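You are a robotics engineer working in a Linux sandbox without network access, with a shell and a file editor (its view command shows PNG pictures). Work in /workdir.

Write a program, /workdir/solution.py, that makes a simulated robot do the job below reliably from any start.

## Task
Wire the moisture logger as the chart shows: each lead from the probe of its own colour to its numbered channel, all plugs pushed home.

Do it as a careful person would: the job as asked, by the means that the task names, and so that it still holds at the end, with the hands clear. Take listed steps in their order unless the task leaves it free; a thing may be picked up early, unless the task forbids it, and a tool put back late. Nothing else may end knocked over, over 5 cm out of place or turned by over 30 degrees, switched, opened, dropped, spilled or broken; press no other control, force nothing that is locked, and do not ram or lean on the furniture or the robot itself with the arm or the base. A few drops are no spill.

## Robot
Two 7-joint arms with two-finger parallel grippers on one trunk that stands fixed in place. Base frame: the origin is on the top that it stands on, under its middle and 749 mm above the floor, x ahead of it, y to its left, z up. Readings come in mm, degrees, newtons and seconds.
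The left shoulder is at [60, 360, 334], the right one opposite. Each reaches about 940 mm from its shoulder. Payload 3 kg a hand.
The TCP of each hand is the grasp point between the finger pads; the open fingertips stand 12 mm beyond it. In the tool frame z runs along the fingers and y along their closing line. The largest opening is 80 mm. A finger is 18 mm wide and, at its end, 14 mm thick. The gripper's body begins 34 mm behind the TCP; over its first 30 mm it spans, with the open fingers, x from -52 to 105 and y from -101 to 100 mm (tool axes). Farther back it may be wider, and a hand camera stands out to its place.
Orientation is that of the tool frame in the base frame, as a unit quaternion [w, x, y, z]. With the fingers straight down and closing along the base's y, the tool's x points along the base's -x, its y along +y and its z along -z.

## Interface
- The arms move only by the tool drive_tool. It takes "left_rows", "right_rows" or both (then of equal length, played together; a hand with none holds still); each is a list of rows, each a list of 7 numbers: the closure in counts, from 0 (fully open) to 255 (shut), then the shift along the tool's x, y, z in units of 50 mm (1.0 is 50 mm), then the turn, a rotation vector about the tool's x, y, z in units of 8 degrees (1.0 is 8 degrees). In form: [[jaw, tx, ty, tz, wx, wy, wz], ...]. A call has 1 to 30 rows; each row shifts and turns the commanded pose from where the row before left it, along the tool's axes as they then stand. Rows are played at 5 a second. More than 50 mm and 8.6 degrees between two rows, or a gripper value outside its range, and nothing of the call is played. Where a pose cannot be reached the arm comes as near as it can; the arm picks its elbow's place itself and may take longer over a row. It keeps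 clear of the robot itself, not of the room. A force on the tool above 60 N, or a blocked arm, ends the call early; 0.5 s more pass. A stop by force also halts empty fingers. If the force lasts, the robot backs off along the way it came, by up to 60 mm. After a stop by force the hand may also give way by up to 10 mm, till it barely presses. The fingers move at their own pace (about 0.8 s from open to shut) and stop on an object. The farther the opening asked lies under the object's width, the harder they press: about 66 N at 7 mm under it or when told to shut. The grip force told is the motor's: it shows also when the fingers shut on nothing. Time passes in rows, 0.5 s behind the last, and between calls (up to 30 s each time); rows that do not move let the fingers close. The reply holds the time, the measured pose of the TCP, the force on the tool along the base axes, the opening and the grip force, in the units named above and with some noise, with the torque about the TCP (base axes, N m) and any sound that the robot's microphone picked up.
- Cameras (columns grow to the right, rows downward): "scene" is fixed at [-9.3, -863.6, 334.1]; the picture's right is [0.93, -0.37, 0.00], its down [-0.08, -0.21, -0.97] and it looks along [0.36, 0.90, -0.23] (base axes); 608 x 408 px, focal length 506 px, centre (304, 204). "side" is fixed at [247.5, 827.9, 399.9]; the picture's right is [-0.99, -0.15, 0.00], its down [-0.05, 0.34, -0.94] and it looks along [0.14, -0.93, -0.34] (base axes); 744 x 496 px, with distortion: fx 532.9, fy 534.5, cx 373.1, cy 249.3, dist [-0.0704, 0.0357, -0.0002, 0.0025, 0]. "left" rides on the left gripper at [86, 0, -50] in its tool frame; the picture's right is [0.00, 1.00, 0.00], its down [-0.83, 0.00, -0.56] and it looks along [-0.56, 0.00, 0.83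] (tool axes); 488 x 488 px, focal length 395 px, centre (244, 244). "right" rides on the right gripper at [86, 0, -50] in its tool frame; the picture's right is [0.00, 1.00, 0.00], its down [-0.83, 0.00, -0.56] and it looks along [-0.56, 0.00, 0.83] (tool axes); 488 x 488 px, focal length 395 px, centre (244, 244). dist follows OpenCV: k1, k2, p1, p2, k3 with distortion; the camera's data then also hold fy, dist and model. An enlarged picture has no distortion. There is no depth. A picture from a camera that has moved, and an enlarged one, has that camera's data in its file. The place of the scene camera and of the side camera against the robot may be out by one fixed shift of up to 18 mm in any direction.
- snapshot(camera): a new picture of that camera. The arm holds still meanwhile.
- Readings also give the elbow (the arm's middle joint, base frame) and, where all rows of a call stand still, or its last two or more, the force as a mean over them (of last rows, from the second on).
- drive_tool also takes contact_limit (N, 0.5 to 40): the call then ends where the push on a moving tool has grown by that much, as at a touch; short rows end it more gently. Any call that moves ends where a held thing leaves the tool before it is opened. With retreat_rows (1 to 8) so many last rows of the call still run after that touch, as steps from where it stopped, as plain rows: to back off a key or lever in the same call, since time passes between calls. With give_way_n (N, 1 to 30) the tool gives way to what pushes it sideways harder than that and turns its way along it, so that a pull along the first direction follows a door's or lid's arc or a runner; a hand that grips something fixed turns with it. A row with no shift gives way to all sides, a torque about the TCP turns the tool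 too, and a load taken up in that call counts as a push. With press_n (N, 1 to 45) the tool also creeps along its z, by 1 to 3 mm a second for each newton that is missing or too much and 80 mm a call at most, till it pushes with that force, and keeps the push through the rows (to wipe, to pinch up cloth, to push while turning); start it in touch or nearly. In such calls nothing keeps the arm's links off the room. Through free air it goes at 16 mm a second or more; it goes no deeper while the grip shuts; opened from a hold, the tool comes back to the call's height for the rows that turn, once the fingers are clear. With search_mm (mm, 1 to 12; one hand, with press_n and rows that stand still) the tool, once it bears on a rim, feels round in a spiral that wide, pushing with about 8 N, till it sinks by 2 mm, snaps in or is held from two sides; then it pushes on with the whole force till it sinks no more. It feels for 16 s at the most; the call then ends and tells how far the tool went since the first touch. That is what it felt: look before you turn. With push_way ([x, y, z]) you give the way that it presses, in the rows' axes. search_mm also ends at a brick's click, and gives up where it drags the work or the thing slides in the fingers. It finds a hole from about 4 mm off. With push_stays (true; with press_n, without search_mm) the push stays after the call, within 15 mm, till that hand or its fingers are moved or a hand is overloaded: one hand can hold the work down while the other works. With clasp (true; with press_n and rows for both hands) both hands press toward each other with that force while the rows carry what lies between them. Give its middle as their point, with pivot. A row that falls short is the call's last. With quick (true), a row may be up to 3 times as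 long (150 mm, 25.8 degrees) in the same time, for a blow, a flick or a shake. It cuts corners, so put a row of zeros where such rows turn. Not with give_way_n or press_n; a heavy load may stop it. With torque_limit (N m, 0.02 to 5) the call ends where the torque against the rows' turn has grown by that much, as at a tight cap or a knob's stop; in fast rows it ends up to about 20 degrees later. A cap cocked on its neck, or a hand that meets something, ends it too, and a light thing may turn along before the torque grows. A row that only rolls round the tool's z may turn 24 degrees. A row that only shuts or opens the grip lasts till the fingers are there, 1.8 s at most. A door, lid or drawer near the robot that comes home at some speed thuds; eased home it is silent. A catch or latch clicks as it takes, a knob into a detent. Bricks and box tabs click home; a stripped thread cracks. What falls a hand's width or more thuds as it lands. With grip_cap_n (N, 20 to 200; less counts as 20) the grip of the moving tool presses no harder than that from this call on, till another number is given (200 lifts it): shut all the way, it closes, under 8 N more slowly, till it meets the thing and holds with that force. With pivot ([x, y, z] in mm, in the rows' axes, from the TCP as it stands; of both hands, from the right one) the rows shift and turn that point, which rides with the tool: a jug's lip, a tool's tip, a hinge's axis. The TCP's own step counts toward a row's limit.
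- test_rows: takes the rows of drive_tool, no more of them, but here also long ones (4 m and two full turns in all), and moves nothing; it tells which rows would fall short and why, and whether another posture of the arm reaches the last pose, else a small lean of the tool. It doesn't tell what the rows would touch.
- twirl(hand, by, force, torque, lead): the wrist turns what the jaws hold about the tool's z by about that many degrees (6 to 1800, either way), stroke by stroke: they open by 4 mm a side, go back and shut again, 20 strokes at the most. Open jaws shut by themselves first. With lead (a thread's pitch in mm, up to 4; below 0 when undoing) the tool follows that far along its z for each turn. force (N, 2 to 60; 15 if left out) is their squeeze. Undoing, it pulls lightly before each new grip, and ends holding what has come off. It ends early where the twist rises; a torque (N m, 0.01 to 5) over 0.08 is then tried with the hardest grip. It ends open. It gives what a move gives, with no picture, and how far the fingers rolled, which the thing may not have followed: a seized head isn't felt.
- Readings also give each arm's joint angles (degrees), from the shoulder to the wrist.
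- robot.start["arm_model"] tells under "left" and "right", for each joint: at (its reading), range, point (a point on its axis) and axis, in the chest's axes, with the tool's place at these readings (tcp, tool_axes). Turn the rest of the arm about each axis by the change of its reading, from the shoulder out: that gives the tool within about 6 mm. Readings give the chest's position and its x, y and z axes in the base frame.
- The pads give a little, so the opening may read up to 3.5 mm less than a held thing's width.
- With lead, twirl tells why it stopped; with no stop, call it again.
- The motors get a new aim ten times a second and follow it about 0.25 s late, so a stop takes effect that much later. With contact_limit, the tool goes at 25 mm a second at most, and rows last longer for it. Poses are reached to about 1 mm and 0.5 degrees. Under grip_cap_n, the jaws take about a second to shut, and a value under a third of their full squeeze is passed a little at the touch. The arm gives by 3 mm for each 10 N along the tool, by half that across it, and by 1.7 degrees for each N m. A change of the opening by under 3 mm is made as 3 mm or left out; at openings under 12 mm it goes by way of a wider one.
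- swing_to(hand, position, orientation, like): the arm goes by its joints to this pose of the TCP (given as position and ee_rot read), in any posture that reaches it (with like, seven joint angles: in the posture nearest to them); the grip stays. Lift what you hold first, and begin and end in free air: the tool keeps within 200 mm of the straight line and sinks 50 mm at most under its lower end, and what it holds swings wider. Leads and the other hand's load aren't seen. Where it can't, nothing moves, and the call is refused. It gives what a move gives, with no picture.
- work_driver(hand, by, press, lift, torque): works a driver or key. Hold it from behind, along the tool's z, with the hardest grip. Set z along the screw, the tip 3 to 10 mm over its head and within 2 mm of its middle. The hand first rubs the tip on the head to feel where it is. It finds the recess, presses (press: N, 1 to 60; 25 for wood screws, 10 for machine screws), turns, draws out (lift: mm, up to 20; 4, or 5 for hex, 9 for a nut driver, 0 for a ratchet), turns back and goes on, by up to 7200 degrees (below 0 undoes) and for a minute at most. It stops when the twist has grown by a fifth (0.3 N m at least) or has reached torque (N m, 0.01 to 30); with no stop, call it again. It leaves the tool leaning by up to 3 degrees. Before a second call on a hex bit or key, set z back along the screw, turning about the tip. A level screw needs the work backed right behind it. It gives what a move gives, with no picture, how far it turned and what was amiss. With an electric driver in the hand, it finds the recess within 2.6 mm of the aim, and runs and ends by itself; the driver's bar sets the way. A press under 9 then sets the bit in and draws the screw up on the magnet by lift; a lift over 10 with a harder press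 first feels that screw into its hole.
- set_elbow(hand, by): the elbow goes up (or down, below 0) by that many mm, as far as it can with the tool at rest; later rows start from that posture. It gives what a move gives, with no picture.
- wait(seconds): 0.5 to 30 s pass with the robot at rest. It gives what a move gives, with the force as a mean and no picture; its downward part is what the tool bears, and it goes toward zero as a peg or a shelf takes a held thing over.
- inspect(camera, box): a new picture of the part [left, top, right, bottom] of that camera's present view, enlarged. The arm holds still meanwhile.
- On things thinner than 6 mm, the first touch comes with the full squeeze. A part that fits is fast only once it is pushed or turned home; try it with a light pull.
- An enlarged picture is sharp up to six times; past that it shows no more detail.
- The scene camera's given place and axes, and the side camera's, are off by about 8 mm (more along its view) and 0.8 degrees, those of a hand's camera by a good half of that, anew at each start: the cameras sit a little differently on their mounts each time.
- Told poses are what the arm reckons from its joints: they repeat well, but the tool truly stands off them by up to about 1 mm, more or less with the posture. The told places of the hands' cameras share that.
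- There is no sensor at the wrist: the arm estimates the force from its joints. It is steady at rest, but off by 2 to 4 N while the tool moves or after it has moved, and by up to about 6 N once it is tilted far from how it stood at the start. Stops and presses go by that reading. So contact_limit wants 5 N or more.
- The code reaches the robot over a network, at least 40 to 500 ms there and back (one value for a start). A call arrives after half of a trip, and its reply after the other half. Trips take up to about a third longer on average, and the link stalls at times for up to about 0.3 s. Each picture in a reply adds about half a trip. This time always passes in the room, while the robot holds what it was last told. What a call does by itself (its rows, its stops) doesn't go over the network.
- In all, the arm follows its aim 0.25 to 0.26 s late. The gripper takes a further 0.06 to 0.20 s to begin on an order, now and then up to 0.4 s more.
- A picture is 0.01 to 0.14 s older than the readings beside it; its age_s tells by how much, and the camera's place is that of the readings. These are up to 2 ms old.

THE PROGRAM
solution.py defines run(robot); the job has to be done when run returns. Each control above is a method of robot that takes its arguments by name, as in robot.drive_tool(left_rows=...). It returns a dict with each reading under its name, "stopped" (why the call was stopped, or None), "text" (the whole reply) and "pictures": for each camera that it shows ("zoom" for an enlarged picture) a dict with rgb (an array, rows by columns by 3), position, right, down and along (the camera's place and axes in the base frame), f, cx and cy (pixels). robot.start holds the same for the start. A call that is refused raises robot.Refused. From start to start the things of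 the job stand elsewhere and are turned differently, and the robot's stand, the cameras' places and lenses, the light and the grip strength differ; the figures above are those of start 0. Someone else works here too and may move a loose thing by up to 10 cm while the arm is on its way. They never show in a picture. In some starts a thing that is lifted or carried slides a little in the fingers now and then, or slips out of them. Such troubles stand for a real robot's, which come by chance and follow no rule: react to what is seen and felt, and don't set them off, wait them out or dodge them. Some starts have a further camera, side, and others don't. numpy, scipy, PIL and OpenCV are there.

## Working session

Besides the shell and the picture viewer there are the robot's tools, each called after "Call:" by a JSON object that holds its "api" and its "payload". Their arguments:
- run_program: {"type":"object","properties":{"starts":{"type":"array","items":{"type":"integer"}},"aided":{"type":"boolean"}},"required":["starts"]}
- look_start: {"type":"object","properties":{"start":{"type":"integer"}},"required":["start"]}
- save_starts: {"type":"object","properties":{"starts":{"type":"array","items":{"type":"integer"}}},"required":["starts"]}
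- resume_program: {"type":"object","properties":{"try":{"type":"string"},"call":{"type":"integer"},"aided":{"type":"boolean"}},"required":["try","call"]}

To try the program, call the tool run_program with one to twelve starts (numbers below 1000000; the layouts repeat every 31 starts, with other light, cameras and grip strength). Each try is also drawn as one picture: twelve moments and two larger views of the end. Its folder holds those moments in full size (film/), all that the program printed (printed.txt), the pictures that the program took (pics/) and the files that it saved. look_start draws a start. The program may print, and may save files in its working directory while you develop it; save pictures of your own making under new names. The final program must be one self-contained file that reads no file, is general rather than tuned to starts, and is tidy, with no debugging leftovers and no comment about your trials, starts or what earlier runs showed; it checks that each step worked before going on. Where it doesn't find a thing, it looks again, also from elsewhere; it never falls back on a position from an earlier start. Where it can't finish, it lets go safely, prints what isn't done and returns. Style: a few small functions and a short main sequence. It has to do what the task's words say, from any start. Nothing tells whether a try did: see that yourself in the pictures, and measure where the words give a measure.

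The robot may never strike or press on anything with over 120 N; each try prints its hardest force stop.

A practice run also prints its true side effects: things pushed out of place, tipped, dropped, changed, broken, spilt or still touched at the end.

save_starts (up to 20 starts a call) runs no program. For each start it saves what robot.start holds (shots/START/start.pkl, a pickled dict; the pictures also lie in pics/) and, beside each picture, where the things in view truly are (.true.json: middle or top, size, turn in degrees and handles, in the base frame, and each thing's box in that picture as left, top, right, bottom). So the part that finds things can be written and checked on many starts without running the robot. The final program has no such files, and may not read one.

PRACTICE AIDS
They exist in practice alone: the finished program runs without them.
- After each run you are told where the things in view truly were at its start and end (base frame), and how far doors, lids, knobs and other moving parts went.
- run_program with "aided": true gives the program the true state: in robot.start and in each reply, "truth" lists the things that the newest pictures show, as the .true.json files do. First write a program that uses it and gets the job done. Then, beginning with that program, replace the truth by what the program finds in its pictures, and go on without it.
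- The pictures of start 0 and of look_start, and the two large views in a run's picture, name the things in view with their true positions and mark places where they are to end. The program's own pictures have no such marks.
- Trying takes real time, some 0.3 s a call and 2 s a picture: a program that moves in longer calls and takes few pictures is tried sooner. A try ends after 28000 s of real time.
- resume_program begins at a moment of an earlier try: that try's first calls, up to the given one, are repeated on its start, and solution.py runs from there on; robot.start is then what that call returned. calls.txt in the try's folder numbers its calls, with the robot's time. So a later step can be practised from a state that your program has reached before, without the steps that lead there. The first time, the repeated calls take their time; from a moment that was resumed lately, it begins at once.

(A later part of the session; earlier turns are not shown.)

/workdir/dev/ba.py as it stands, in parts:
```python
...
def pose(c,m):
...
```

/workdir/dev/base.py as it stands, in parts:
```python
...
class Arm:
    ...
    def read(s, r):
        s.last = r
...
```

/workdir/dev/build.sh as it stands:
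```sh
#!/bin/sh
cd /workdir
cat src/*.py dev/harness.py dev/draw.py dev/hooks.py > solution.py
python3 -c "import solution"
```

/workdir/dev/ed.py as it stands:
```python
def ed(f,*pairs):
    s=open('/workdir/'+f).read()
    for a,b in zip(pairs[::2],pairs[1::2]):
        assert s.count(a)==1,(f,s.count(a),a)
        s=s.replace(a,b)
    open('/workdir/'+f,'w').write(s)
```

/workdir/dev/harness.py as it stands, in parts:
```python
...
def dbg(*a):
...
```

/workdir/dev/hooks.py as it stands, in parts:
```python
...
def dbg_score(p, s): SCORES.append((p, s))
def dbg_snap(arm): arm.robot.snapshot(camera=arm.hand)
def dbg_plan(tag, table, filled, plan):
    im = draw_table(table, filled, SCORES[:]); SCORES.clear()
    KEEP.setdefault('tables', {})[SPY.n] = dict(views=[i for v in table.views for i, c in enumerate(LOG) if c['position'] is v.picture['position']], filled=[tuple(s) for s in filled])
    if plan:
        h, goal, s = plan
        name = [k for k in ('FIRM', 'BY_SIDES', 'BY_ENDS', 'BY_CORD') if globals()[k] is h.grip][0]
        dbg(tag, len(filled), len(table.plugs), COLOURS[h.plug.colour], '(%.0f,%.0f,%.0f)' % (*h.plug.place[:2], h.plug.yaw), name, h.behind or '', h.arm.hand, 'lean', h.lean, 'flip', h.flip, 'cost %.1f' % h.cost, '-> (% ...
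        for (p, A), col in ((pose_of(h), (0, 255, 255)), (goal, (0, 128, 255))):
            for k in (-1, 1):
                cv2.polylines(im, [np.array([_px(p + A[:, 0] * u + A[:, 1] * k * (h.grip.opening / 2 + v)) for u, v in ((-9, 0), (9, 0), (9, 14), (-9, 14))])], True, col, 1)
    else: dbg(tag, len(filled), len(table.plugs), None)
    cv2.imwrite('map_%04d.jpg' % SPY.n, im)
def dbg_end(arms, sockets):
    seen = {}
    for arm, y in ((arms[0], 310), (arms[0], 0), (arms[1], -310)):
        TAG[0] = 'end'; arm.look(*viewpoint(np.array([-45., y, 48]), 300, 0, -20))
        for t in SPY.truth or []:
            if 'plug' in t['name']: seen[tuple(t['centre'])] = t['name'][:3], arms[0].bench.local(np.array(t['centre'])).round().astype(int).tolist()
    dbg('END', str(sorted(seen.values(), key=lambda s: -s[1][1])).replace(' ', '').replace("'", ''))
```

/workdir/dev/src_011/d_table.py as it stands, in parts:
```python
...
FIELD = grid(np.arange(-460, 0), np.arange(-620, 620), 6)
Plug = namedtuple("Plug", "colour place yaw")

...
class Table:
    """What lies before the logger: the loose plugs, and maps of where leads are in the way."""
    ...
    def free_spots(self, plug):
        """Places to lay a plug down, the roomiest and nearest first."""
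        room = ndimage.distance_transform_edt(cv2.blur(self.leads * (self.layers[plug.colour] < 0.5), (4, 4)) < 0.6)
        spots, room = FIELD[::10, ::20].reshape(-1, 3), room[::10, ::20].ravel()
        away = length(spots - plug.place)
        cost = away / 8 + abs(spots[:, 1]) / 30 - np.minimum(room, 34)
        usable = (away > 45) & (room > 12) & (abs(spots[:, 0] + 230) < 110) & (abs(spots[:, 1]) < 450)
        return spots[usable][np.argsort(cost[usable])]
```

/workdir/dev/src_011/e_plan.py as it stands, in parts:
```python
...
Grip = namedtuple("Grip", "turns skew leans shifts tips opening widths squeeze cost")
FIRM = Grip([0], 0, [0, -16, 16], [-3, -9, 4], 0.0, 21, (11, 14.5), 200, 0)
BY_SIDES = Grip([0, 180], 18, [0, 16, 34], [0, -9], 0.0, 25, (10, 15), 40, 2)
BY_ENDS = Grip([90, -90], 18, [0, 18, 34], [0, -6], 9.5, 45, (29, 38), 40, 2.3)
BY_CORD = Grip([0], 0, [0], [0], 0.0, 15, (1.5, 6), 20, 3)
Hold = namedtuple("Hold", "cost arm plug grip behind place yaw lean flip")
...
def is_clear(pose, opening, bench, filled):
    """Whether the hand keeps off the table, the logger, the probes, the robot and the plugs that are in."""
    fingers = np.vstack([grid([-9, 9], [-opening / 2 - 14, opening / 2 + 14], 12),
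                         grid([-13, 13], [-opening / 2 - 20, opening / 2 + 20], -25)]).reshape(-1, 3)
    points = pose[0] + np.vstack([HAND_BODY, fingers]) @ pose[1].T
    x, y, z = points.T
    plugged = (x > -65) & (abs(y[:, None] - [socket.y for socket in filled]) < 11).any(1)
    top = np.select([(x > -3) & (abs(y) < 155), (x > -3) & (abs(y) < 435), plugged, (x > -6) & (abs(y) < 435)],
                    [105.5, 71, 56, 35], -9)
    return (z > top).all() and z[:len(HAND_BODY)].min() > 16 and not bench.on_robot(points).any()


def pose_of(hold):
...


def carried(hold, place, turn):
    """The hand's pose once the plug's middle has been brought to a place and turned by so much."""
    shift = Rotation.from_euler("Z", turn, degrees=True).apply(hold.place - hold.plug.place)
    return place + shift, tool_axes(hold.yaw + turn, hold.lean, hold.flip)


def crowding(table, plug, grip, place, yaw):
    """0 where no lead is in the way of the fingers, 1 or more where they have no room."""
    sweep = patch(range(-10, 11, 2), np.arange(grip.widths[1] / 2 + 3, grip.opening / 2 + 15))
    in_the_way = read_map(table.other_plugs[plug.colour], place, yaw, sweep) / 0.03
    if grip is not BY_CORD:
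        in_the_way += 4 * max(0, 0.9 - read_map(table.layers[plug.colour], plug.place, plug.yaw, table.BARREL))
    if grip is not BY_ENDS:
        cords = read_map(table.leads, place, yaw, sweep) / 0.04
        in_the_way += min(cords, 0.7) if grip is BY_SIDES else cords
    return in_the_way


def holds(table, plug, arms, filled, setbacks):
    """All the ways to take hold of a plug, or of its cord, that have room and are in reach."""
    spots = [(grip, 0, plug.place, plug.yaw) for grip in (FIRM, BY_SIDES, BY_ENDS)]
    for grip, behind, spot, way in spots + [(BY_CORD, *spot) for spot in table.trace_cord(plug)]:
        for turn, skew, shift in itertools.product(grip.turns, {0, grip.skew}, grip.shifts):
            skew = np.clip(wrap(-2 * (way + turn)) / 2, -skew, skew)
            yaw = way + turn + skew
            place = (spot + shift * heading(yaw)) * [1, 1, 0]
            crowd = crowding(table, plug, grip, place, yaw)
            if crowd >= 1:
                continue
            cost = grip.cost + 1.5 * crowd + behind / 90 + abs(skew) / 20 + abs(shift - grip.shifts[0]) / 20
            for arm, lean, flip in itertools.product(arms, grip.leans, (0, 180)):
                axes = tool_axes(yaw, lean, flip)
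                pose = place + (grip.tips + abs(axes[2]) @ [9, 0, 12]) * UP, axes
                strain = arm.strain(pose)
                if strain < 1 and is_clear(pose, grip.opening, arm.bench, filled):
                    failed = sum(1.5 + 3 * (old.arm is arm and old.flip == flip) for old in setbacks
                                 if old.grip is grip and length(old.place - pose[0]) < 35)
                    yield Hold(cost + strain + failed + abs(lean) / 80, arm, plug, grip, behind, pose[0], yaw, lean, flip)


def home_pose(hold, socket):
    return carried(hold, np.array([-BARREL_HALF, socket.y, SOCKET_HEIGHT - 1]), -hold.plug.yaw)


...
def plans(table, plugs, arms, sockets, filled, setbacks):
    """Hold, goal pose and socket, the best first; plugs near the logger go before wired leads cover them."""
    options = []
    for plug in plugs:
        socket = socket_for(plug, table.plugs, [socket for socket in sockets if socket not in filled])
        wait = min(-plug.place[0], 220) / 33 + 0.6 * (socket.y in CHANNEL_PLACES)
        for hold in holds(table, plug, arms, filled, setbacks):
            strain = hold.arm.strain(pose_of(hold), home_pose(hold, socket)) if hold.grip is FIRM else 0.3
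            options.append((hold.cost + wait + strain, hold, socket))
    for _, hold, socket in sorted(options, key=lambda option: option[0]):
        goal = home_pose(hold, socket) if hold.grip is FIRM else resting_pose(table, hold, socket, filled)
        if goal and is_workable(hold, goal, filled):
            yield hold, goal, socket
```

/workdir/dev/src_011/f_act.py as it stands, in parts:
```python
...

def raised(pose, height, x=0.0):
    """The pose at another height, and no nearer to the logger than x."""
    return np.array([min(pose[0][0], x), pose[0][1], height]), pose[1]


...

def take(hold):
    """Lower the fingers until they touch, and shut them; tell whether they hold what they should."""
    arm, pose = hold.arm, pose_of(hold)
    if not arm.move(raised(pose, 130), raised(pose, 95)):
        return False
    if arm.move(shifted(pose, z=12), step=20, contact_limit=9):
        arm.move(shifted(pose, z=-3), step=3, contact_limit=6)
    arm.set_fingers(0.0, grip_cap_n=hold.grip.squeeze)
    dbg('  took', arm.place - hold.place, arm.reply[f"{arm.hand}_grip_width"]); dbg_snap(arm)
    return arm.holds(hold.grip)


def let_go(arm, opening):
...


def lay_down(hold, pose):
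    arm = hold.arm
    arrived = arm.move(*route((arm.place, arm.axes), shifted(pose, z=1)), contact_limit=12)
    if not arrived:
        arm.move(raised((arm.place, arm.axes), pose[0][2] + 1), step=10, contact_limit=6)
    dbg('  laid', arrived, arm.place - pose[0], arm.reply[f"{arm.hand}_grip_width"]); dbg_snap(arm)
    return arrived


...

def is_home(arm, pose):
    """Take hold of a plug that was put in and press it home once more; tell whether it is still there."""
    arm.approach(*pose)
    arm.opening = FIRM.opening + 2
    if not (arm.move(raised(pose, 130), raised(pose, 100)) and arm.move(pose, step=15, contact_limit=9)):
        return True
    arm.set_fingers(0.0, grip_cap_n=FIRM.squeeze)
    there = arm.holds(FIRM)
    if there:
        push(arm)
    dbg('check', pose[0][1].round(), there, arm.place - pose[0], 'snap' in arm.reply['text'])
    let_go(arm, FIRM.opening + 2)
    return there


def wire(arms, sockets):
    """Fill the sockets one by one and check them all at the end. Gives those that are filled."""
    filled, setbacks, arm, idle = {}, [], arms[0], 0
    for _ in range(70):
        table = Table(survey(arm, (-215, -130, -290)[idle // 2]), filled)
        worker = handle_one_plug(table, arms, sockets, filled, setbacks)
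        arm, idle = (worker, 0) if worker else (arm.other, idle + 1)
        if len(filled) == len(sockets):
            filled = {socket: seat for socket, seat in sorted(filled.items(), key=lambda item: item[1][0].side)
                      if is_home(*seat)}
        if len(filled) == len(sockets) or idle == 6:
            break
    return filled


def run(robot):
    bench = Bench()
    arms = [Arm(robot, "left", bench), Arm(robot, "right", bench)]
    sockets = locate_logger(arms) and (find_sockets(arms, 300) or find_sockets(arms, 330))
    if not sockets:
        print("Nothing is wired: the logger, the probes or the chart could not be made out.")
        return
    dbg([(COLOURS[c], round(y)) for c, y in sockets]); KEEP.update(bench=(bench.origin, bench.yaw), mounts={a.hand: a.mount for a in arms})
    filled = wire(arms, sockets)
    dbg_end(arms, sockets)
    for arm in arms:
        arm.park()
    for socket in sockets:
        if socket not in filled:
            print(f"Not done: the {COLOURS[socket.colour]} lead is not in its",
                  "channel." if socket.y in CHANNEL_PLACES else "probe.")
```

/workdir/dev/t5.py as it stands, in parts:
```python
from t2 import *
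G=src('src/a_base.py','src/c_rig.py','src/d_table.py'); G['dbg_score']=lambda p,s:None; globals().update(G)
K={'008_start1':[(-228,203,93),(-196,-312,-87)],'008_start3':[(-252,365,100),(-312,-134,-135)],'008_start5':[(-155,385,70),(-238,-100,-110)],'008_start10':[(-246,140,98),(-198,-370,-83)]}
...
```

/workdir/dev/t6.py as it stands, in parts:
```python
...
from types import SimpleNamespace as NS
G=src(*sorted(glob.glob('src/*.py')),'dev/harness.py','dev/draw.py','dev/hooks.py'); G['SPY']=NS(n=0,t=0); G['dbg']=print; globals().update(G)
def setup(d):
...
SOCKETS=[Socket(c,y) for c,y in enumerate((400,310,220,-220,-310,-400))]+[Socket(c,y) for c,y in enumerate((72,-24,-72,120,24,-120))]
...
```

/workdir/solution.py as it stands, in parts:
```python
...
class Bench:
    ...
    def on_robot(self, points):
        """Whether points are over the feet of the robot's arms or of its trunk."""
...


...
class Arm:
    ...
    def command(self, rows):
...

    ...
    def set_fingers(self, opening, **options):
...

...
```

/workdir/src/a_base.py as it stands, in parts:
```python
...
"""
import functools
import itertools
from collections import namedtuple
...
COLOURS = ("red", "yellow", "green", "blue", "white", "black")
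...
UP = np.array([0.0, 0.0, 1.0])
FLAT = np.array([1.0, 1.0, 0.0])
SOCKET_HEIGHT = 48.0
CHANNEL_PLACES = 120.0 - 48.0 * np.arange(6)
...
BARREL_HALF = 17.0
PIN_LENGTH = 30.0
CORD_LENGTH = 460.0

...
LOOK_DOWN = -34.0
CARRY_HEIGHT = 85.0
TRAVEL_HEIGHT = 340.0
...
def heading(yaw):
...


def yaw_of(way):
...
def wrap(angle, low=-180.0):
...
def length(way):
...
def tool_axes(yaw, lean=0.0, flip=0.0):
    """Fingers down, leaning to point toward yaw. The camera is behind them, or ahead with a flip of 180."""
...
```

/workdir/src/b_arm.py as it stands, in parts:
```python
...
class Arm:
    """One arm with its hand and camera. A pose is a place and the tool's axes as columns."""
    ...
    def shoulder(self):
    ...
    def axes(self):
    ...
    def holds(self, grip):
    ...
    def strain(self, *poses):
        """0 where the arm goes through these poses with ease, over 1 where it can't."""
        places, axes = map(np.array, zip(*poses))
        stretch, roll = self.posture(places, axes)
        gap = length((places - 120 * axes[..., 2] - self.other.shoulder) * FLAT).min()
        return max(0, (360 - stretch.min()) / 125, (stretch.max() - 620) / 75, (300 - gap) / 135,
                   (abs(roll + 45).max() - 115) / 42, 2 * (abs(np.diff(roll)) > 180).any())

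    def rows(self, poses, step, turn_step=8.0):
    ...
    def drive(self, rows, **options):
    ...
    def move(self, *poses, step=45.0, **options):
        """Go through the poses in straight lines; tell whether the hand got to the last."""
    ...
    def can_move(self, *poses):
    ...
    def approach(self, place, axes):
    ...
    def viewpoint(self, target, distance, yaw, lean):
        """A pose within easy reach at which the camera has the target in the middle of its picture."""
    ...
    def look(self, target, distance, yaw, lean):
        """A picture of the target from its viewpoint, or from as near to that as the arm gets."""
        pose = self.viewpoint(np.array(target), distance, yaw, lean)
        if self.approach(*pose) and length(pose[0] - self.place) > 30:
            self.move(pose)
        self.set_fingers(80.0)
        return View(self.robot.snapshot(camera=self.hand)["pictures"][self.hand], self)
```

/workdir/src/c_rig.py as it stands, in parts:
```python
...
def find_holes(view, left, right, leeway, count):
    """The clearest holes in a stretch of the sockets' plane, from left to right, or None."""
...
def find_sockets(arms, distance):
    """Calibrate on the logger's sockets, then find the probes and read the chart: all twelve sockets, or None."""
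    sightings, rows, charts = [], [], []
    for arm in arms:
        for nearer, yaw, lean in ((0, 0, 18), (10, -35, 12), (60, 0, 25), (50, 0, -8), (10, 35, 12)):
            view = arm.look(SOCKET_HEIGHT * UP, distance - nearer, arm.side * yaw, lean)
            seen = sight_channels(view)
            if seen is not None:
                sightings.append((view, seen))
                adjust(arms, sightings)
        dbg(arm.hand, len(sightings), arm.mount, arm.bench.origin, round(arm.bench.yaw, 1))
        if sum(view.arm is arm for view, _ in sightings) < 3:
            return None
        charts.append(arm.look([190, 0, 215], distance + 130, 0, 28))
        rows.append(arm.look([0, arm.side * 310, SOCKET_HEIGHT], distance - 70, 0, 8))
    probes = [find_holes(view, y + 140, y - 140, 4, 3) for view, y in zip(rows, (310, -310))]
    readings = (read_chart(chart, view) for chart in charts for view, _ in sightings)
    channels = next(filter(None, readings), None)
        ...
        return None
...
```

View /workdir/v/a.png

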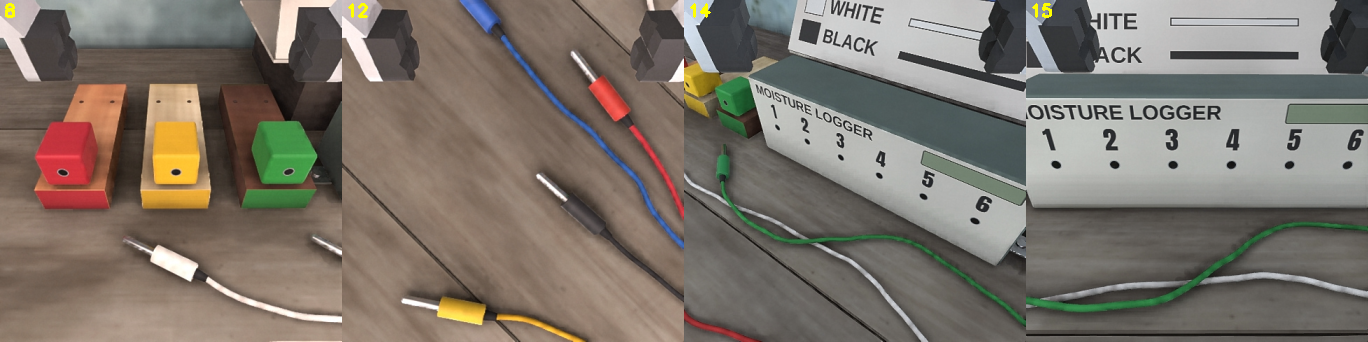

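```bash
cd /workdir && python3 - <<'EOF'
import sys; sys.path.insert(0,'dev')
from ed import ed
ed('src/c_rig.py',
'''    sightings, rows, charts = [], [], []
''','''    sightings, charts = [], []
''',
'''        rows.append(arm.look([0, arm.side * 310, SOCKET_HEIGHT], distance - 70, 0, 8))
    probes = [find_holes(view, y + 140, y - 140, 4, 3) for view, y in zip(rows, (310, -310))]
''','''    rows = [look_with_either(arm, [0, arm.side * 310, SOCKET_HEIGHT], distance - 70, 0, 8) for arm in arms[::-1]]
    probes = [find_holes(view, y + 140, y - 140, 4, 3) for view, y in zip(rows, (-310, 310))]
''')
open('src/b_arm.py','a').write('''

def look_with_either(arm, *aim):
    """A picture by this arm, unless only the other one gets to the viewpoint."""
    return min(arm, arm.other, key=lambda arm: max(0.9, arm.strain(arm.viewpoint(*aim)))).look(*aim)
''')
ed('src/b_arm.py','self.viewpoint(np.array(target), distance','self.viewpoint(target, distance')
s=open('src/e_plan.py').read()
a=s.index('def carried'); b=s.index('def crowding')
s=s[:a]+'''def raised(pose, height):
    return pose[0] * FLAT + height * UP, pose[1]


def shifted(pose, x=0.0, z=0.0):
    return pose[0] + [x, 0, z], pose[1]


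def carried(hold, place, turn):
    """Where the hand is once the plug's middle has been brought to a place and turned by so much."""
    return place + Rotation.from_euler("Z", turn, degrees=True).apply(hold.place - hold.plug.place)


def route(hold, goal, turn):
    """The hand's poses from a hold to a goal: low, off the logger while it turns, and round its own shoulder."""
    ends = np.array([[min(x, np.interp(abs(y), [200, 300], [-125, -70])), y, 0] for x, y, _ in (hold.place, goal)])
    centre = hold.arm.shoulder * FLAT
    ways = np.linspace(*(ends - centre), 5)
    radii = np.maximum(length(ways), np.minimum(np.linspace(*length(ends - centre), 5), 400))
    bow = np.minimum(centre + ways * (radii / length(ways))[:, None], [-70, np.inf, 0])
    places = [hold.place, *(np.vstack([hold.place, bow, goal]) * FLAT + CARRY_HEIGHT * UP), goal]
    return [(place, tool_axes(hold.yaw + turn * share, hold.lean, hold.flip))
            for place, share in zip(places, np.clip(np.arange(-2, 7) / 4, 0, 1))]


'''+s[b:]
a=s.index('def home_pose')
s=s[:a]+'''def turn_home(plug):
    """The turn that points a plug at the logger without curling its cord."""
    return -wrap(plug.yaw, -90 if plug.is_left else -270)


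def route_to_socket(hold):
    """The hand's poses until the pin stands just before its socket."""
    turn, place = turn_home(hold.plug), np.array([-BARREL_HALF - RUN_UP, hold.plug.socket.y, SOCKET_HEIGHT - 1])
    return route(hold, carried(hold, place, turn), turn)


def is_workable(hold, poses, filled, most=1.0):
    if hold.grip is FIRM:
        poses = [*poses, shifted(poses[-1], x=RUN_UP)]
    return hold.arm.strain(*poses) < most and is_clear(poses[-1], hold.grip.opening, hold.arm.bench, filled)


def is_handy(plug, arms, filled):
    """Whether a plug that lay so could go straight into its socket."""
    for lean, flip, arm in itertools.product(FIRM.leans, (0, 180), arms):
        hold = Hold(0, arm, plug, FIRM, 0, plug.place - 3 * heading(plug.yaw) + 8 * UP, plug.yaw, lean, flip)
        if (arm.strain(pose_of(hold)) < 0.6 and is_clear(shifted(pose_of(hold), x=15), FIRM.opening, arm.bench, filled)
                and is_workable(hold, route_to_socket(hold), filled, 0.9)):
            return True
    return False


def route_to_rest(hold, spots, filled):
    """The hand's poses that leave the plug in the first of the spots where it lies handy, or None."""
    arm, plug = hold.arm, hold.plug
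    for spot in spots:
        trailing = hold.behind > 100
        for turn in [wrap(yaw_of(plug.place - spot) - hold.yaw)] if trailing else [turn_home(plug) / 2, 0]:
            goal, yaw = carried(hold, spot, turn), plug.yaw + turn
            if trailing:
                yaw = hold.yaw + turn
                goal = spot * FLAT - hold.behind * heading(yaw) + hold.place * UP
            slack = all(length(goal - [-44, end.y, 0]) < CORD_LENGTH - hold.behind - 30
                        for end in filled if end.colour == plug.colour)
            if slack and abs(turn) < 100:
                poses = route(hold, goal, turn)
                if is_workable(hold, poses, filled) and is_handy(plug._replace(place=spot, yaw=yaw), (arm, arm.other), filled):
                    return poses
    return None


def with_socket(plug, plugs, sockets, filled):
    """A lead's left end goes into the left one of its sockets, so that its cord makes no loop."""
    pair = sorted(socket for socket in sockets if socket.colour == plug.colour)
    mates = [mate for mate in plugs if mate.colour == plug.colour and mate is not plug]
    is_left = plug.place[1] > mates[0].place[1] if mates else plug.yaw > 0
    socket = (max if is_left else min)(socket for socket in pair if socket not in filled)
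    return plug._replace(socket=socket, is_left=socket == pair[1])


def plans(table, plugs, arms, sockets, filled, setbacks):
    """Holds with their routes, the best first; plugs near the logger go before wired leads cover them."""
    options, spots = [], {}
    for plug in (with_socket(plug, table.plugs, sockets, filled) for plug in plugs):
        wait = min(-plug.place[0], 220) / 33 + 0.6 * (plug.socket.y in CHANNEL_PLACES)
        for hold in holds(table, plug, arms, filled, setbacks):
            strain = hold.arm.strain(*route_to_socket(hold)) if hold.grip is FIRM else 0.3
            options.append((hold.cost + wait + strain + 0.3 * hold.arm.parked, hold))
    for _, hold in sorted(options, key=lambda option: option[0]):
        poses = route_to_socket(hold) if hold.grip is FIRM else route_to_rest(hold, table.free_spots(hold.plug), filled)
        if poses and is_workable(hold, poses, filled):
            yield hold, poses
'''
s=s.replace('options, spots = [], {}','options = []').replace('heading(yaw)) * [1, 1, 0]','heading(yaw)) * FLAT')
open('src/e_plan.py','w').write(s)
ed('src/a_base.py','PIN_LENGTH = 30.0\n','RUN_UP = 39.0\n','import functools\n','')
ed('src/d_table.py','"colour place yaw")','"colour place yaw socket is_left", defaults=(None, None))',
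'FIELD[::10, ::20].reshape(-1, 3), room[::10, ::20].ravel()','FIELD[::15, ::30].reshape(-1, 3), room[::15, ::30].ravel()',
'return spots[usable][np.argsort(cost[usable])]','return spots[usable][np.argsort(cost[usable])][:90]')
s=open('src/f_act.py').read()
a=s.index('def raised'); b=s.index('def take')
s=s[:a]+s[b:]
a=s.index('def lay_down'); b=s.index('def is_home')
s=s[:a]+'''def lay_down(arm, poses):
    """Carry the plug through the poses; where it catches, lower it there. Tell whether it arrived."""
    arrived = arm.move(*poses, contact_limit=12)
    if not arrived:
        arm.move(raised((arm.place, arm.axes), poses[-1][0][2]), step=10, contact_limit=6)
    dbg('  laid', arrived, arm.place - poses[-1][0], arm.reply[f"{arm.hand}_grip_width"]); dbg_snap(arm, not arrived)
    return arrived


def push(arm, force, **options):
    """Press the held plug toward the logger; tell whether it snapped in."""
    arm.drive(np.zeros((2, 6)), press_n=force, push_way=arm.axes[0].tolist(), **options)
    return "snap" in arm.reply["text"]


def push_home(arm, ready):
    """Feel for the socket and push. A pin that jams is lined up with the socket and pushed harder."""
    for force in (28, 45):
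        arm.move(shifted(ready, x=arm.place[0] - ready[0][0]))
        snapped = push(arm, force, search_mm=7)
        dbg('  push', arm.place - ready[0] - [RUN_UP, 0, 0], snapped); dbg_snap(arm, not snapped)
        if snapped:
            return True
    arm.move(shifted((arm.place, arm.axes), x=ready[0][0] - arm.place[0]), step=10)
    return False


def carry_out(hold, poses, filled):
    """Take the plug to its socket or its resting place, or else put it back; tell whether it got there."""
    arm, done = hold.arm, False
    if take(hold):
        poses = [shifted(pose, z=arm.place[2] - hold.place[2]) for pose in poses]
        if hold.grip is not FIRM:
            done = lay_down(arm, [*poses[1:-1], shifted(poses[-1], z=1)])
        elif arm.move(*poses[1:], contact_limit=12) and arm.holds(FIRM) and push_home(arm, poses[-1]):
            filled[hold.plug.socket], done = (arm, (arm.place, poses[-1][1])), True
        elif arm.holds(FIRM):
            dbg('  back from', arm.place); dbg_snap(arm, True)
            reached = np.argmin([length(place - arm.place) for place, _ in poses[:-1]])
            lay_down(arm, [*poses[reached:0:-1], shifted(poses[0], z=1)])
    let_go(arm, hold.grip.opening + 2)
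    return done


def get_ready(hold, poses):
    """Bring the hand over the hold; tell whether the arm can go the whole way from there."""
    there = hold.arm.approach(*poses[0])
    hold.arm.opening = hold.grip.opening
    return there and hold.arm.can_move(raised(poses[0], 130), *poses)


def survey(arm, x):
    """Pictures of the whole field, from the end that is nearer to the hand."""
    stops = [(arm.side * y, lean) for y, lean in ((-270, -18), (40, LOOK_DOWN), (370, LOOK_DOWN))]
    return [look_with_either(arm, [x, y, 0], 440, -90 * arm.side, lean)
            for y, lean in sorted(stops, reverse=bool(arm.place[1] > 0))]


def handle_one_plug(table, arms, sockets, filled, setbacks):
    """Look closely at the most pressing plug and move it on. Gives the arm that did, or None if there is none."""
    first = next(plans(table, table.plugs, arms, sockets, filled, setbacks), None)
    dbg_plan('plan', table, filled, first)
    if first is None:
        return None
    aim, arm = first[0], first[0].arm
    close = arm.look(aim.place, 230, yaw_of(aim.place - arm.shoulder) - 45 * arm.side, LOOK_DOWN)
    table = Table(table.views + [close], filled)
    same = [plug for plug in table.plugs if plug.colour == aim.plug.colour and length(plug.place - aim.plug.place) < 30]
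    for hold, poses in itertools.islice(plans(table, same, arms, sockets, filled, setbacks), 3):
        dbg_plan(' close', table, filled, (hold, poses))
        if get_ready(hold, poses):
            if not carry_out(hold, poses, filled):
                setbacks.append(hold)
            return hold.arm
        dbg('  NOT READY')
        setbacks.append(hold)
    setbacks.append(aim)
    return arm


'''+s[b:]
open('src/f_act.py','w').write(s)
ed('src/f_act.py','''        push(arm)
''','''        push(arm, 28)
''','''Arm(robot, "right", bench)]
''','''Arm(robot, "right", bench)]
    arms[0].other, arms[1].other = arms[1], arms[0]
''','range(70)','range(36)',
"""dbg('check', pose[0][1].round(), there, arm.place - pose[0], 'snap' in arm.reply['text'])""","""dbg('  ck' if there else 'GONE', int(pose[0][1]), (arm.place - pose[0])[0].round(1), 'SNAP' * ('snap' in arm.reply['text']))""",
"dbg([(COLOURS[c], round(y)) for c, y in sockets])","dbg(*['%s%d' % ('rygbwk'[c], round(y)) for c, y in sockets], arms[0].shoulder[:2], arms[1].shoulder[:2])")
ed('dev/hooks.py','def dbg_snap(arm): arm.robot','def dbg_snap(arm, do=True): do and arm.robot',
'h, goal, s = plan','h, goal, s = plan[0], plan[1][-1], plan[0].plug.socket',
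"arm.look(*viewpoint(np.array([-45., y, 48]), 300, 0, -20))","look_with_either(arm, [-45., y, 48], 300, 0, -20)")
ed('dev/log.sh','s/BY_//','s/BY_//; s/True/ok/g; s/False/NO/g')
EOF
sh dev/build.sh && python3 - <<'EOF'
import sys; sys.path.insert(0,'dev')
from t6 import *
import os
for d in ['008_start1','008_start10','008_start3','008_start5']:
    D,arms,V=setup(d); T=Table([v for v in V if v.picture['tag'] in('top','first')],[]); t=time.time(); os.chdir('/tmp')
    next(plans(T,T.plugs,arms,SOCKETS,{},[])); print(d,time.time()-t)
    for p in T.plugs:
        t=time.time(); dbg_plan('',T,[],next(plans(T,[p],arms,SOCKETS,{},[]),None))
        if time.time()-t>2: print('   slow',p,time.time()-t)
    os.chdir('/workdir')
EOF
```

```text
008_start1 0.6835732460021973
 0 12 red (-151,249,84) BY_ENDS  left lean 0 flip 180 cost 2.3 -> (-145,160) sock 400
 0 12 red (-172,-252,-106) FIRM  left lean 16 flip 0 cost 0.7 -> (-59,72) sock 72
 0 12 yellow (-346,216,127) FIRM  left lean -16 flip 0 cost 2.2 -> (-52,310) sock 310
 0 12 yellow (-391,-245,-103) BY_ENDS  right lean 0 flip 180 cost 2.9 -> (-280,-140) sock -24
 0 12 green (-102,-300,-134) BY_SIDES  left lean 0 flip 0 cost 2.6 -> (-130,-260) sock -72
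 0 12 green (-63,162,53) BY_ENDS  left lean 0 flip 180 cost 3.2 -> (-130,130) sock 220
 0 12 blue (-173,369,86) FIRM  left lean 16 flip 0 cost 0.9 -> (-65,120) sock 120
 0 12 blue (-240,-141,-102) FIRM  right lean 16 flip 180 cost 0.4 -> (-59,-220) sock -220
 0 12 white (-58,310,62) BY_ENDS  left lean 18 flip 0 cost 2.8 -> (-133,315) sock 24
 0 12 white (-114,-190,-109) FIRM  left lean 0 flip 0 cost 0.2 -> (-59,-310) sock -310
 0 12 black (-228,203,95) FIRM  right lean 16 flip 180 cost 1.0 -> (-59,-120) sock -120
 0 12 None
008_start10 0.7157399654388428
 0 12 red (-160,338,130) FIRM  left lean -16 flip 0 cost 0.2 -> (-59,400) sock 400
 0 12 red (-155,-164,-89) FIRM  right lean 16 flip 180 cost 0.2 -> (-59,72) sock 72
 0 12 yellow (-264,-114,-128) FIRM  right lean 16 flip 180 cost 0.5 -> (-59,-24) sock -24
 0 12 yellow (-305,354,90) BY_ENDS  left lean 0 flip 180 cost 2.3 -> (-265,310) sock 310
 0 12 green (-47,-386,-110) BY_ENDS  left lean 18 flip 0 cost 3.2 -> (-130,-200) sock -72
 0 12 green (-16,118,88) BY_ENDS  right lean 34 flip 180 cost 3.2 -> (-151,100) sock 220
 0 12 blue (-200,223,110) FIRM  left lean 16 flip 0 cost 1.1 -> (-65,120) sock 120
 0 12 blue (-157,-279,-79) BY_ENDS  left lean 0 flip 180 cost 2.5 -> (-160,-230) sock -220
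 0 12 white (-128,-253,-110) FIRM  left lean 0 flip 0 cost 0.5 -> (-52,-310) sock -310
 0 12 white (-70,236,100) BY_ENDS  left lean 0 flip 180 cost 2.3 -> (-160,250) sock 24
 0 12 None
 0 12 black (-246,140,99) BY_ENDS  left lean 34 flip 180 cost 2.7 -> (-295,100) sock -120
008_start3 0.6807665824890137
 0 12 None
 0 12 red (-58,358,75) BY_ENDS  right lean 0 flip 180 cost 2.3 -> (-130,400) sock 400
 0 12 yellow (-263,-352,-106) BY_ENDS  right lean 34 flip 180 cost 3.5 -> (-220,-260) sock -24
 0 12 yellow (-212,160,91) FIRM  right lean 0 flip 0 cost 0.0 -> (-59,310) sock 310
 0 12 green (-48,212,71) BY_ENDS  right lean 18 flip 180 cost 2.5 -> (-130,70) sock 220
 0 12 green (-130,-287,-114) BY_ENDS  right lean 34 flip 180 cost 2.7 -> (-130,-230) sock -72
 0 12 None
   slow Plug(colour=3, place=array([-197. , -184.7,    6. ]), yaw=np.float64(-93.5), socket=None, is_left=None) 28.024805784225464
 0 12 blue (-136,319,66) FIRM  right lean 16 flip 0 cost 0.2 -> (-59,120) sock 120
 0 12 white (-115,215,97) FIRM  left lean 16 flip 180 cost 0.4 -> (-59,24) sock 24
 0 12 white (-36,-289,-97) BY_ENDS  right lean 18 flip 0 cost 3.0 -> (-130,-410) sock -310
 0 12 None
   slow Plug(colour=5, place=array([-314.6, -134.6,    6. ]), yaw=np.float64(-132.0), socket=None, is_left=None) 4.462374687194824
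 0 12 black (-252,365,101) BY_SIDES  right lean 0 flip 0 cost 2.8 -> (-220,250) sock -120
008_start5 0.7778491973876953
 0 12 red (-28,183,95) BY_ENDS  right lean 18 flip 0 cost 2.5 -> (-130,190) sock 400
 0 12 None
 0 12 yellow (-335,-118,-70) FIRM  left lean 16 flip 0 cost 1.5 -> (-65,-24) sock -24
 0 12 yellow (-252,348,126) BY_ENDS  right lean 0 flip 0 cost 3.1 -> (-250,280) sock 310
 0 12 green (-26,284,61) BY_ENDS  right lean 18 flip 180 cost 3.9 -> (-134,224) sock 220
 0 12 green (-57,-218,-93) BY_ENDS  left lean 0 flip 180 cost 2.4 -> (-205,-140) sock -72
 0 12 blue (-156,257,50) FIRM  right lean 16 flip 0 cost 0.2 -> (-59,120) sock 120
 0 12 blue (-208,-218,-123) FIRM  left lean 16 flip 0 cost 0.7 -> (-65,-220) sock -220
 0 12 white (-161,175,108) FIRM  right lean 16 flip 0 cost 0.2 -> (-59,24) sock 24
 0 12 white (-124,-318,-55) FIRM  left lean 16 flip 0 cost 0.8 -> (-65,-310) sock -310
 0 12 black (-240,-102,-110) BY_SIDES  left lean 0 flip 0 cost 2.1 -> (-190,-50) sock -400
 0 12 black (-155,386,75) FIRM  right lean 16 flip 0 cost 0.5 -> (-59,-120) sock -120
```

```bash
cd /workdir && sed -i 's/setbacks/tries/g' src/*.py && python3 - <<'EOF'
import sys; sys.path.insert(0,'dev')
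from ed import ed
ed('src/a_base.py','CARRY_HEIGHT = 85.0','CARRY_HEIGHT = 92.0')
ed('src/b_arm.py','''(360 - stretch.min()) / 125, (stretch.max() - 620) / 75, (300 - gap) / 135,
                   (abs(roll + 45).max() - 115) / 42,''','''(360 - stretch.min()) / 165, (stretch.max() - 620) / 85, (280 - gap) / 125,
                   (abs(roll + 45).max() - 115) / 44,''')
ed('src/e_plan.py','''    ends = np.array([[min(x, np.interp(abs(y), [200, 300], [-125, -70])), y, 0] for x, y, _ in (hold.place, goal)])
    centre = hold.arm.shoulder * FLAT
    ways = np.linspace(*(ends - centre), 5)
    radii = np.maximum(length(ways), np.minimum(np.linspace(*length(ends - centre), 5), 400))
    bow = np.minimum(centre + ways * (radii / length(ways))[:, None], [-70, np.inf, 0])
''','''    centre = hold.arm.shoulder * FLAT
    ways = np.linspace(*np.minimum([hold.place, goal], [-125, np.inf, 0]), 5) - centre
    bow = np.minimum(centre + ways * np.maximum(1, 390 / length(ways))[:, None], [-65, np.inf, 0])
''',
'[0, -16, 16]','[0, -16, 8, 16]',
'''                    failed = sum(1.5 + 3 * (old.arm is arm and old.flip == flip) for old in tries
                                 if old.grip is grip and length(old.place - pose[0]) < 35)
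                    yield Hold(cost + strain + failed + abs(lean) / 80, arm, plug, grip, behind, pose[0], yaw, lean, flip)
''','''                    yield Hold(cost + strain + abs(lean) / 80, arm, plug, grip, behind, pose[0], yaw, lean, flip)


def staleness(hold, tries):
    """Grows with every earlier try at the same plug, the more the more it was like this one."""
    return sum(0.4 + (length(old.place - hold.place) < 35) * (1.2 + 3 * (old.arm is hold.arm and old.flip == hold.flip))
               for old in tries if old.grip is hold.grip and old.plug.socket == hold.plug.socket)
''','def holds(table, plug, arms, filled, tries):','def holds(table, plug, arms, filled):',
'in holds(table, plug, arms, filled, tries)','in holds(table, plug, arms, filled)',
'hold.cost + wait + strain + 0.3','hold.cost + wait + strain + staleness(hold, tries) + 0.3',
'def is_workable(hold, poses, filled, most=1.0):','def is_workable(hold, poses, filled):',
'''    return hold.arm.strain(*poses) < most and is_clear(poses[-1], hold.grip.opening, hold.arm.bench, filled)''',
'''    return (hold.arm.strain(*poses) < 1
            and all(is_clear(pose, hold.grip.opening, hold.arm.bench, filled) for pose in poses[:1:-1]))''',
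'filled, 0.9)','filled)')
ed('src/f_act.py','''        if get_ready(hold, poses):
            if not carry_out(hold, poses, filled):
                tries.append(hold)
            return hold.arm
        dbg('  NOT READY')
        tries.append(hold)
''','''        tries.append(hold)
        if get_ready(hold, poses):
            carry_out(hold, poses, filled)
            return hold.arm
        dbg('  NOT READY')
''',
'''or else put it back; tell whether it got there."""
    arm, done = hold.arm, False
''','''or else put it back."""
    arm = hold.arm
''','done = lay_down(arm','lay_down(arm',
'filled[hold.plug.socket], done = (arm, (arm.place, poses[-1][1])), True','filled[hold.plug.socket] = arm, (arm.place, poses[-1][1])',
''' Tell whether it arrived.''','','''; dbg_snap(arm, not arrived)
    return arrived
''','''; dbg_snap(arm, not arrived)
''')
open('dev/t7.py','w').write('''from t6 import *
import os
for d in sys.argv[1:]:
    D,arms,V=setup(d); T=Table([v for v in V if v.picture['tag'] in('top','first')],[]); print(d)
    for p in T.plugs:
        t=time.time(); r=next(plans(T,[p],arms,SOCKETS,{},[]),None)
        print('%s(%.0f,%.0f,%.0f)'%('rygbwk'[p.colour],*p.place[:2],p.yaw), r and '%s %s %d %d %.1f'%('FSEC'[[FIRM,BY_SIDES,BY_ENDS,BY_CORD].index(r[0].grip)],r[0].arm.hand[0],r[0].lean,r[0].flip,r[0].cost),'%.0fs'%(time.time()-t),end='; ')
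    print()
''')
EOF
sh dev/build.sh && python3 dev/t7.py 008_start1 008_start10 008_start3 008_start5
```

```text
008_start1
r(-151,249,84) E l 0 180 2.3 0s; r(-172,-252,-106) F l 16 0 0.6 0s; y(-346,216,127) F l -16 0 2.0 0s; y(-391,-245,-103) E r 0 180 2.8 0s; g(-102,-300,-134) S l 0 0 2.5 0s; g(-63,162,53) E l 34 180 3.2 0s; b(-173,369,86) F l 16 0 0.9 0s; b(-240,-141,-102) F r 8 180 0.2 0s; w(-58,310,62) E l 18 0 2.8 0s; w(-114,-190,-109) None 62s; k(-228,203,95) F l 8 180 0.5 0s; k(-409,-371,79) None 0s; 
008_start10
r(-160,338,130) F l -16 0 0.2 0s; r(-155,-164,-89) F r 8 180 0.1 0s; y(-264,-114,-128) F r 16 180 0.4 0s; y(-305,354,90) E l 0 180 2.3 0s; g(-47,-386,-110) E l 18 180 3.1 0s; g(-16,118,88) E r 34 180 3.2 0s; b(-200,223,110) F l 16 0 1.1 0s; b(-157,-279,-79) E l 0 180 2.4 0s; w(-128,-253,-110) None 36s; w(-70,236,100) E l 0 180 2.3 0s; k(-179,-371,-83) None 0s; k(-246,140,99) E l 34 180 2.7 0s; 
008_start3
r(-12,-140,-97) None 0s; r(-58,358,75) E r 0 180 2.3 0s; y(-263,-352,-106) E r 34 180 3.3 0s; y(-212,160,91) F r 0 0 0.0 0s; g(-48,212,71) E r 18 180 2.5 0s; g(-130,-287,-114) F r 16 180 0.7 0s; b(-197,-185,-94) F l 16 0 1.1 0s; b(-136,319,66) F r 16 0 0.2 0s; w(-115,215,97) F l 16 180 0.4 0s; w(-36,-289,-97) E r 18 0 2.9 0s; k(-315,-135,-132) C l 0 0 4.1 0s; k(-252,365,101) F r 16 0 0.6 0s; 
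008_start5
r(-28,183,95) E r 18 0 2.5 0s; r(-15,-333,-84) E r 18 0 3.7 0s; y(-335,-118,-70) F l 16 0 1.4 0s; y(-252,348,126) E r 0 0 3.0 0s; g(-26,284,61) E r 18 180 3.9 0s; g(-57,-218,-93) E l 0 180 2.4 0s; b(-156,257,50) F r 8 180 0.1 0s; b(-208,-218,-123) F l 16 0 0.6 0s; w(-161,175,108) F r 16 0 0.2 0s; w(-124,-318,-55) F l 16 0 0.7 0s; k(-240,-102,-110) F r 8 180 0.7 0s; k(-155,386,75) F r 16 0 0.5 0s; 
```

```bash
cd /workdir && python3 - <<'EOF'
import sys; sys.path.insert(0,'dev')
from ed import ed
ed('src/e_plan.py','not bench.on_robot(points).any()','not bench.on_robot(points[z < 35]).any()')
EOF
cat > dev/exp2.py <<'EOF'

def wire(arms, sockets):
    T = Table(survey(arms[0], -215), []); dbg_plan('plan', T, [], None)
    arm = arms[0]
    for flip in (0, 180):
        arm.approach(np.array([-150., -300, 0]), tool_axes(0, 16, flip)); arm.set_fingers(14)
        for y, lean, roll in [(-310, 0, 0), (-310, 16, 0)] + [(-400, l, r) for l in (0, 16, 30, 40) for r in (0, -15)]:
            A = Rotation.from_euler('X', roll, degrees=True).as_matrix() @ tool_axes(0, lean, flip)
            ps = [(np.array(p, float), A) for p in ([-125, y + 60, 92], [-125, y, 92], [-65, y, 92], [-65, y, 55], [-26, y, 55])]
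            t = arm.robot.test_rows(**arm.command(arm.rows(ps, 400, 90)))['text']
            dbg(flip, y, lean, roll, round(arm.strain(*ps), 2), t.replace('\n', ' ')[:330])
    return {}
def dbg_end(*a): pass
EOF
sh dev/build.sh && cat dev/exp2.py >> solution.py
```

```text
(no output)
```

Call:
{"api": "run_program", "payload": {"starts": [1,10]}}

```text
start 1: the program ran to its end; ended at 167 s after 144 calls; force stops 20, the hardest at 90 N; side effects: none; picture: runs/012_start1/film.png
truly, at the start (base frame, mm): red lead middle [333.0, 158.0, -2.0]; red plug middle [534.0, 326.0, 3.0], turned -54.0 degrees; red plug middle [136.0, -14.0, 3.0], turned 117.0 degrees; yellow lead middle [223.0, 251.0, -2.0]; yellow plug middle [369.0, 448.0, 3.0], turned 167.0 degrees; green lead middle [354.0, 32.0, 0.0]; green plug middle [531.0, 196.0, 3.0], turned -91.0 degrees; green plug middle [147.0, -92.0, 3.0], turned -89.0 degrees; blue lead middle [394.0, 261.0, -1.0]; blue plug middle [606.0, 424.0, 3.0], turned -51.0 degrees; blue plug middle [171.0, 112.0, 3.0], turned 122.0 degrees; white lead middle [433.0, 145.0, -2.0]; white plug middle [644.0, 297.0, 3.0], turned -74.0 degrees; white plug middle [222.0, -13.0, 3.0], turned 115.0 degrees; black lead middle [261.0, 155.0, -2.0]; black plug middle [445.0, 351.0, 3.0], turned -43.0 degrees
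truly, at the end (base frame, mm): red lead middle [333.0, 158.0, -2.0]; red plug middle [534.0, 326.0, 3.0], turned -54.0 degrees; red plug middle [136.0, -14.0, 3.0], turned 117.0 degrees; yellow lead middle [223.0, 251.0, -2.0]; yellow plug middle [369.0, 448.0, 3.0], turned 167.0 degrees; yellow plug middle [-10.0, 148.0, 3.0], turned -56.0 degrees; green lead middle [354.0, 32.0, 0.0]; green plug middle [531.0, 196.0, 3.0], turned -91.0 degrees; green plug middle [147.0, -92.0, 3.0], turned -89.0 degrees; blue lead middle [394.0, 261.0, -1.0]; blue plug middle [606.0, 424.0, 3.0], turned -51.0 degrees; blue plug middle [171.0, 112.0, 3.0], turned 122.0 degrees; white lead middle [433.0, 145.0, -2.0]; white plug middle [644.0, 297.0, 3.0], turned -74.0 degrees; white plug middle [222.0, -13.0, 3.0], turned 115.0 degrees; black lead middle [261.0, 155.0, -2.0]

start 10: the program ran to its end; ended at 225 s after 145 calls; force stops 23, the hardest at 98 N; side effects: none; picture: runs/012_start10/film.png
truly, at the start (base frame, mm): red lead middle [419.0, 213.0, -1.0]; red plug middle [573.0, 418.0, 3.0], turned -4.0 degrees; red plug middle [221.0, 33.0, 3.0], turned 138.0 degrees; yellow lead middle [342.0, 318.0, 1.0]; yellow plug middle [485.0, 525.0, 3.0], turned 133.0 degrees; yellow plug middle [175.0, 150.0, 3.0], turned -89.0 degrees; green lead middle [323.0, -12.0, -1.0]; green plug middle [530.0, 154.0, 3.0], turned -45.0 degrees; green plug middle [142.0, -200.0, 3.0], turned 117.0 degrees; blue lead middle [303.0, 155.0, -1.0]; blue plug middle [467.0, 360.0, 3.0], turned 156.0 degrees; blue plug middle [141.0, -51.0, 3.0], turned -31.0 degrees; white lead middle [404.0, 79.0, 0.0]; white plug middle [571.0, 277.0, 3.0], turned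 -33.0 degrees; white plug middle [176.0, -48.0, 3.0], turned 116.0 degrees; black lead middle [220.0, 115.0, -2.0]
truly, at the end (base frame, mm): red lead middle [419.0, 213.0, -1.0]; red plug middle [573.0, 418.0, 3.0], turned -4.0 degrees; red plug middle [221.0, 33.0, 3.0], turned 138.0 degrees; yellow lead middle [342.0, 318.0, 1.0]; yellow plug middle [485.0, 525.0, 3.0], turned 133.0 degrees; yellow plug middle [175.0, 150.0, 3.0], turned -89.0 degrees; green lead middle [323.0, -12.0, -1.0]; green plug middle [530.0, 154.0, 3.0], turned -45.0 degrees; green plug middle [142.0, -200.0, 3.0], turned 117.0 degrees; blue lead middle [303.0, 155.0, -1.0]; blue plug middle [467.0, 360.0, 3.0], turned 156.0 degrees; blue plug middle [141.0, -51.0, 3.0], turned -31.0 degrees; white lead middle [404.0, 79.0, 0.0]; white plug middle [571.0, 277.0, 3.0], turned -33.0 degrees; white plug middle [176.0, -48.0, 3.0], turned 116.0 degrees; black lead middle [220.0, 115.0, -2.0]
```

```bash
cd /workdir && cut -c1-330 runs/012_start1/out.txt | head -18; grep -n "stopped" runs/012_start1/trace.txt | head -3 | cut -c1-420;  grep -n "stopped" runs/012_start10/trace.txt | head -2 | cut -c1-420; grep "stopped" runs/012_start1*/trace.txt | awk '{print $1,$4,$5}' | sed -E 's/:[0-9]+//; s/ \S+\/(park.*)/ \1/' | sort | uniq -c
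```

```text
[46 58s p6] left 5 [ 3.6 -2.  -1.3 -0.5  0.1 -0.2] [446.1  39.4  -5.2] -46.4
[78 97s p12] right 10 [ 5.5 -3.1  3.2  0.4 -0.1 -0.3] [446.4  38.6  -4.6] -46.5
[96 124s p15] chart 0.13141371122013767 0.3990246461175403
[96 124s p15] b-219 w-309 k-399 r399 y309 g219 r72 y-24 g-72 b120 w24 k-120 [-499.1  -59.4] [  23.5 -554.7]
[112 141s p18] plan 0 12 None
[117 149s p18] 0 -310 0 0 0.24 every row is in reach
[118 149s p18] 0 -310 16 0 0.41 every row is in reach
[119 149s p18] 0 -400 0 0 0.94 left hand would fall short: row 3, 4, 5 (row 3: the arm would meet the robot's body; short by 14.0 mm and 0.0 degrees; no clear posture reaches the last pose from here)
[120 149s p18] 0 -400 0 -15 0.7 left hand would fall short: row 4, 5 (row 4: the arm would meet the robot's body; short by 35.0 mm and 0.0 degrees; no clear posture reaches the last pose from here; it does with the tool turned by [-21.0, 22.0, 0.0] degrees about the base axes)
[121 149s p18] 0 -400 16 0 0.84 left hand would fall short: row 5 (row 5: the arm would meet the robot's body; short by 39.0 mm and 0.0 degrees; no clear posture reaches the last pose from here; it does with the tool turned by [-20.0, 21.0, -8.0] degrees about the base axes)
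[122 149s p18] 0 -400 16 -15 0.62 left hand would fall short: row 5 (row 5: the arm would meet the robot's body; short by 28.0 mm and 0.0 degrees; no clear posture reaches the last pose from here; it does with the tool turned by [-11.0, 10.0, -4.0] degrees about the base axes)
[123 149s p18] 0 -400 30 0 0.72 left hand would fall short: row 1, 2, 5 (row 1: joint 7 at its end (1 is at the shoulder); short by 29.0 mm and 2.0 degrees; no clear posture reaches the last pose from here; it does with the tool turned by [-18.0, 19.0, -15.0] degrees about the base axes)
[124 149s p18] 0 -400 30 -15 0.54 left hand would fall short: row 1, 2, 3, 5 (row 1: the arm would meet the robot's body; short by 11.0 mm and 1.0 degrees; no clear posture reaches the last pose from here; it does with the tool turned by [-10.0, 8.0, -7.0] degrees about the base axes)
[125 149s p18] 0 -400 40 0 0.64 left hand would fall short: row 1, 2, 3, 4, 5 (row 1: the arm would meet the robot's body; short by 31.0 mm and 3.0 degrees; no clear posture reaches the last pose from here; it does with the tool turned by [-8.0, 8.0, -10.0] degrees about the base axes)
[126 149s p18] 0 -400 40 -15 0.49 left hand would fall short: row 1, 2, 3, 4, 5 (row 1: joint 6 at its end (1 is at the shoulder); short by 28.0 mm and 3.0 degrees; no clear posture reaches the last pose from here; it does with the tool turned by [1.0, 12.0, -9.0] degrees about the base axes)
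[131 158s p18] 180 -310 0 0 0.24 every row is in reach
[132 158s p18] 180 -310 16 0 0.41 every row is in reach
[133 158s p18] 180 -400 0 0 0.94 left hand would fall short: row 3, 4, 5 (row 3: the arm would meet the robot's body; short by 16.0 mm and 0.0 degrees; no clear posture reaches the last pose from here)
7:7 10.4 swing_to right locate_logger/look/approach/park/swing/swing_once posit=[403.2,-309.6,439.3] ft_fo=[1.6,-2.1,-0.5] grip_=80.1 joint=[17.9,-24.4,-10.7,125.1,2.5,100.0,17.7] the right wrist leant on something, up to 32 N stops so far: 1 stopped (right hand): the arm was blocked (hand on something outside); the commanded pose is now the measured one
8:8 11.7 swing_to right locate_logger/look/approach/park/swing/swing_once posit=[406.7,-325.1,437.0] ft_fo=[0.2,1.6,0.4] grip_=80.1 joint=[14.0,-24.2,-9.1,125.3,2.0,99.5,17.2] the right wrist leant on something, up to 80 N hardest press of base, trunk or arm so far: 74 N stops so far: 2 stopped (right hand): the arm was blocked (hand on something outside); the commanded pose is now the measured one
13:13 20.1 swing_to right find_sockets/look/approach/park/swing/swing_once posit=[400.4,-319.0,434.4] ft_fo=[-0.3,0.0,1.6] grip_=80.1 joint=[13.5,-25.6,-7.8,126.9,2.2,98.7,17.8] the right wrist leant on something, up to 63 N hardest press of base, trunk or arm so far: 74 N stops so far: 3 stopped (right hand): the arm was blocked (hand on something outside); the commanded pose is now the measured one
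8:8 13.1 swing_to right locate_logger/look/approach/park/swing/swing_once posit=[416.0,-326.4,437.3] ft_fo=[0.0,-1.2,1.0] grip_=80.1 joint=[14.5,-23.0,-9.9,124.2,1.9,98.8,15.4] the right wrist leant on something, up to 55 N hardest press of base, trunk or arm so far: 48 N stops so far: 1 stopped (right hand): the arm was blocked (hand on something outside); the commanded pose is now the measured one
9:9 14.5 swing_to right locate_logger/look/approach/park/swing/swing_once posit=[416.3,-329.0,436.3] ft_fo=[-0.5,0.0,1.5] grip_=80.1 joint=[14.2,-23.1,-9.7,124.4,1.4,98.6,15.4] the right wrist leant on something, up to 60 N hardest press of base, trunk or arm so far: 57 N stops so far: 2 stopped (right hand): the arm was blocked (hand on something outside); the commanded pose is now the measured one
     30 runs/012_start1/trace.txt right park/swing/swing_once
     30 runs/012_start10/trace.txt right park/swing/swing_once
```

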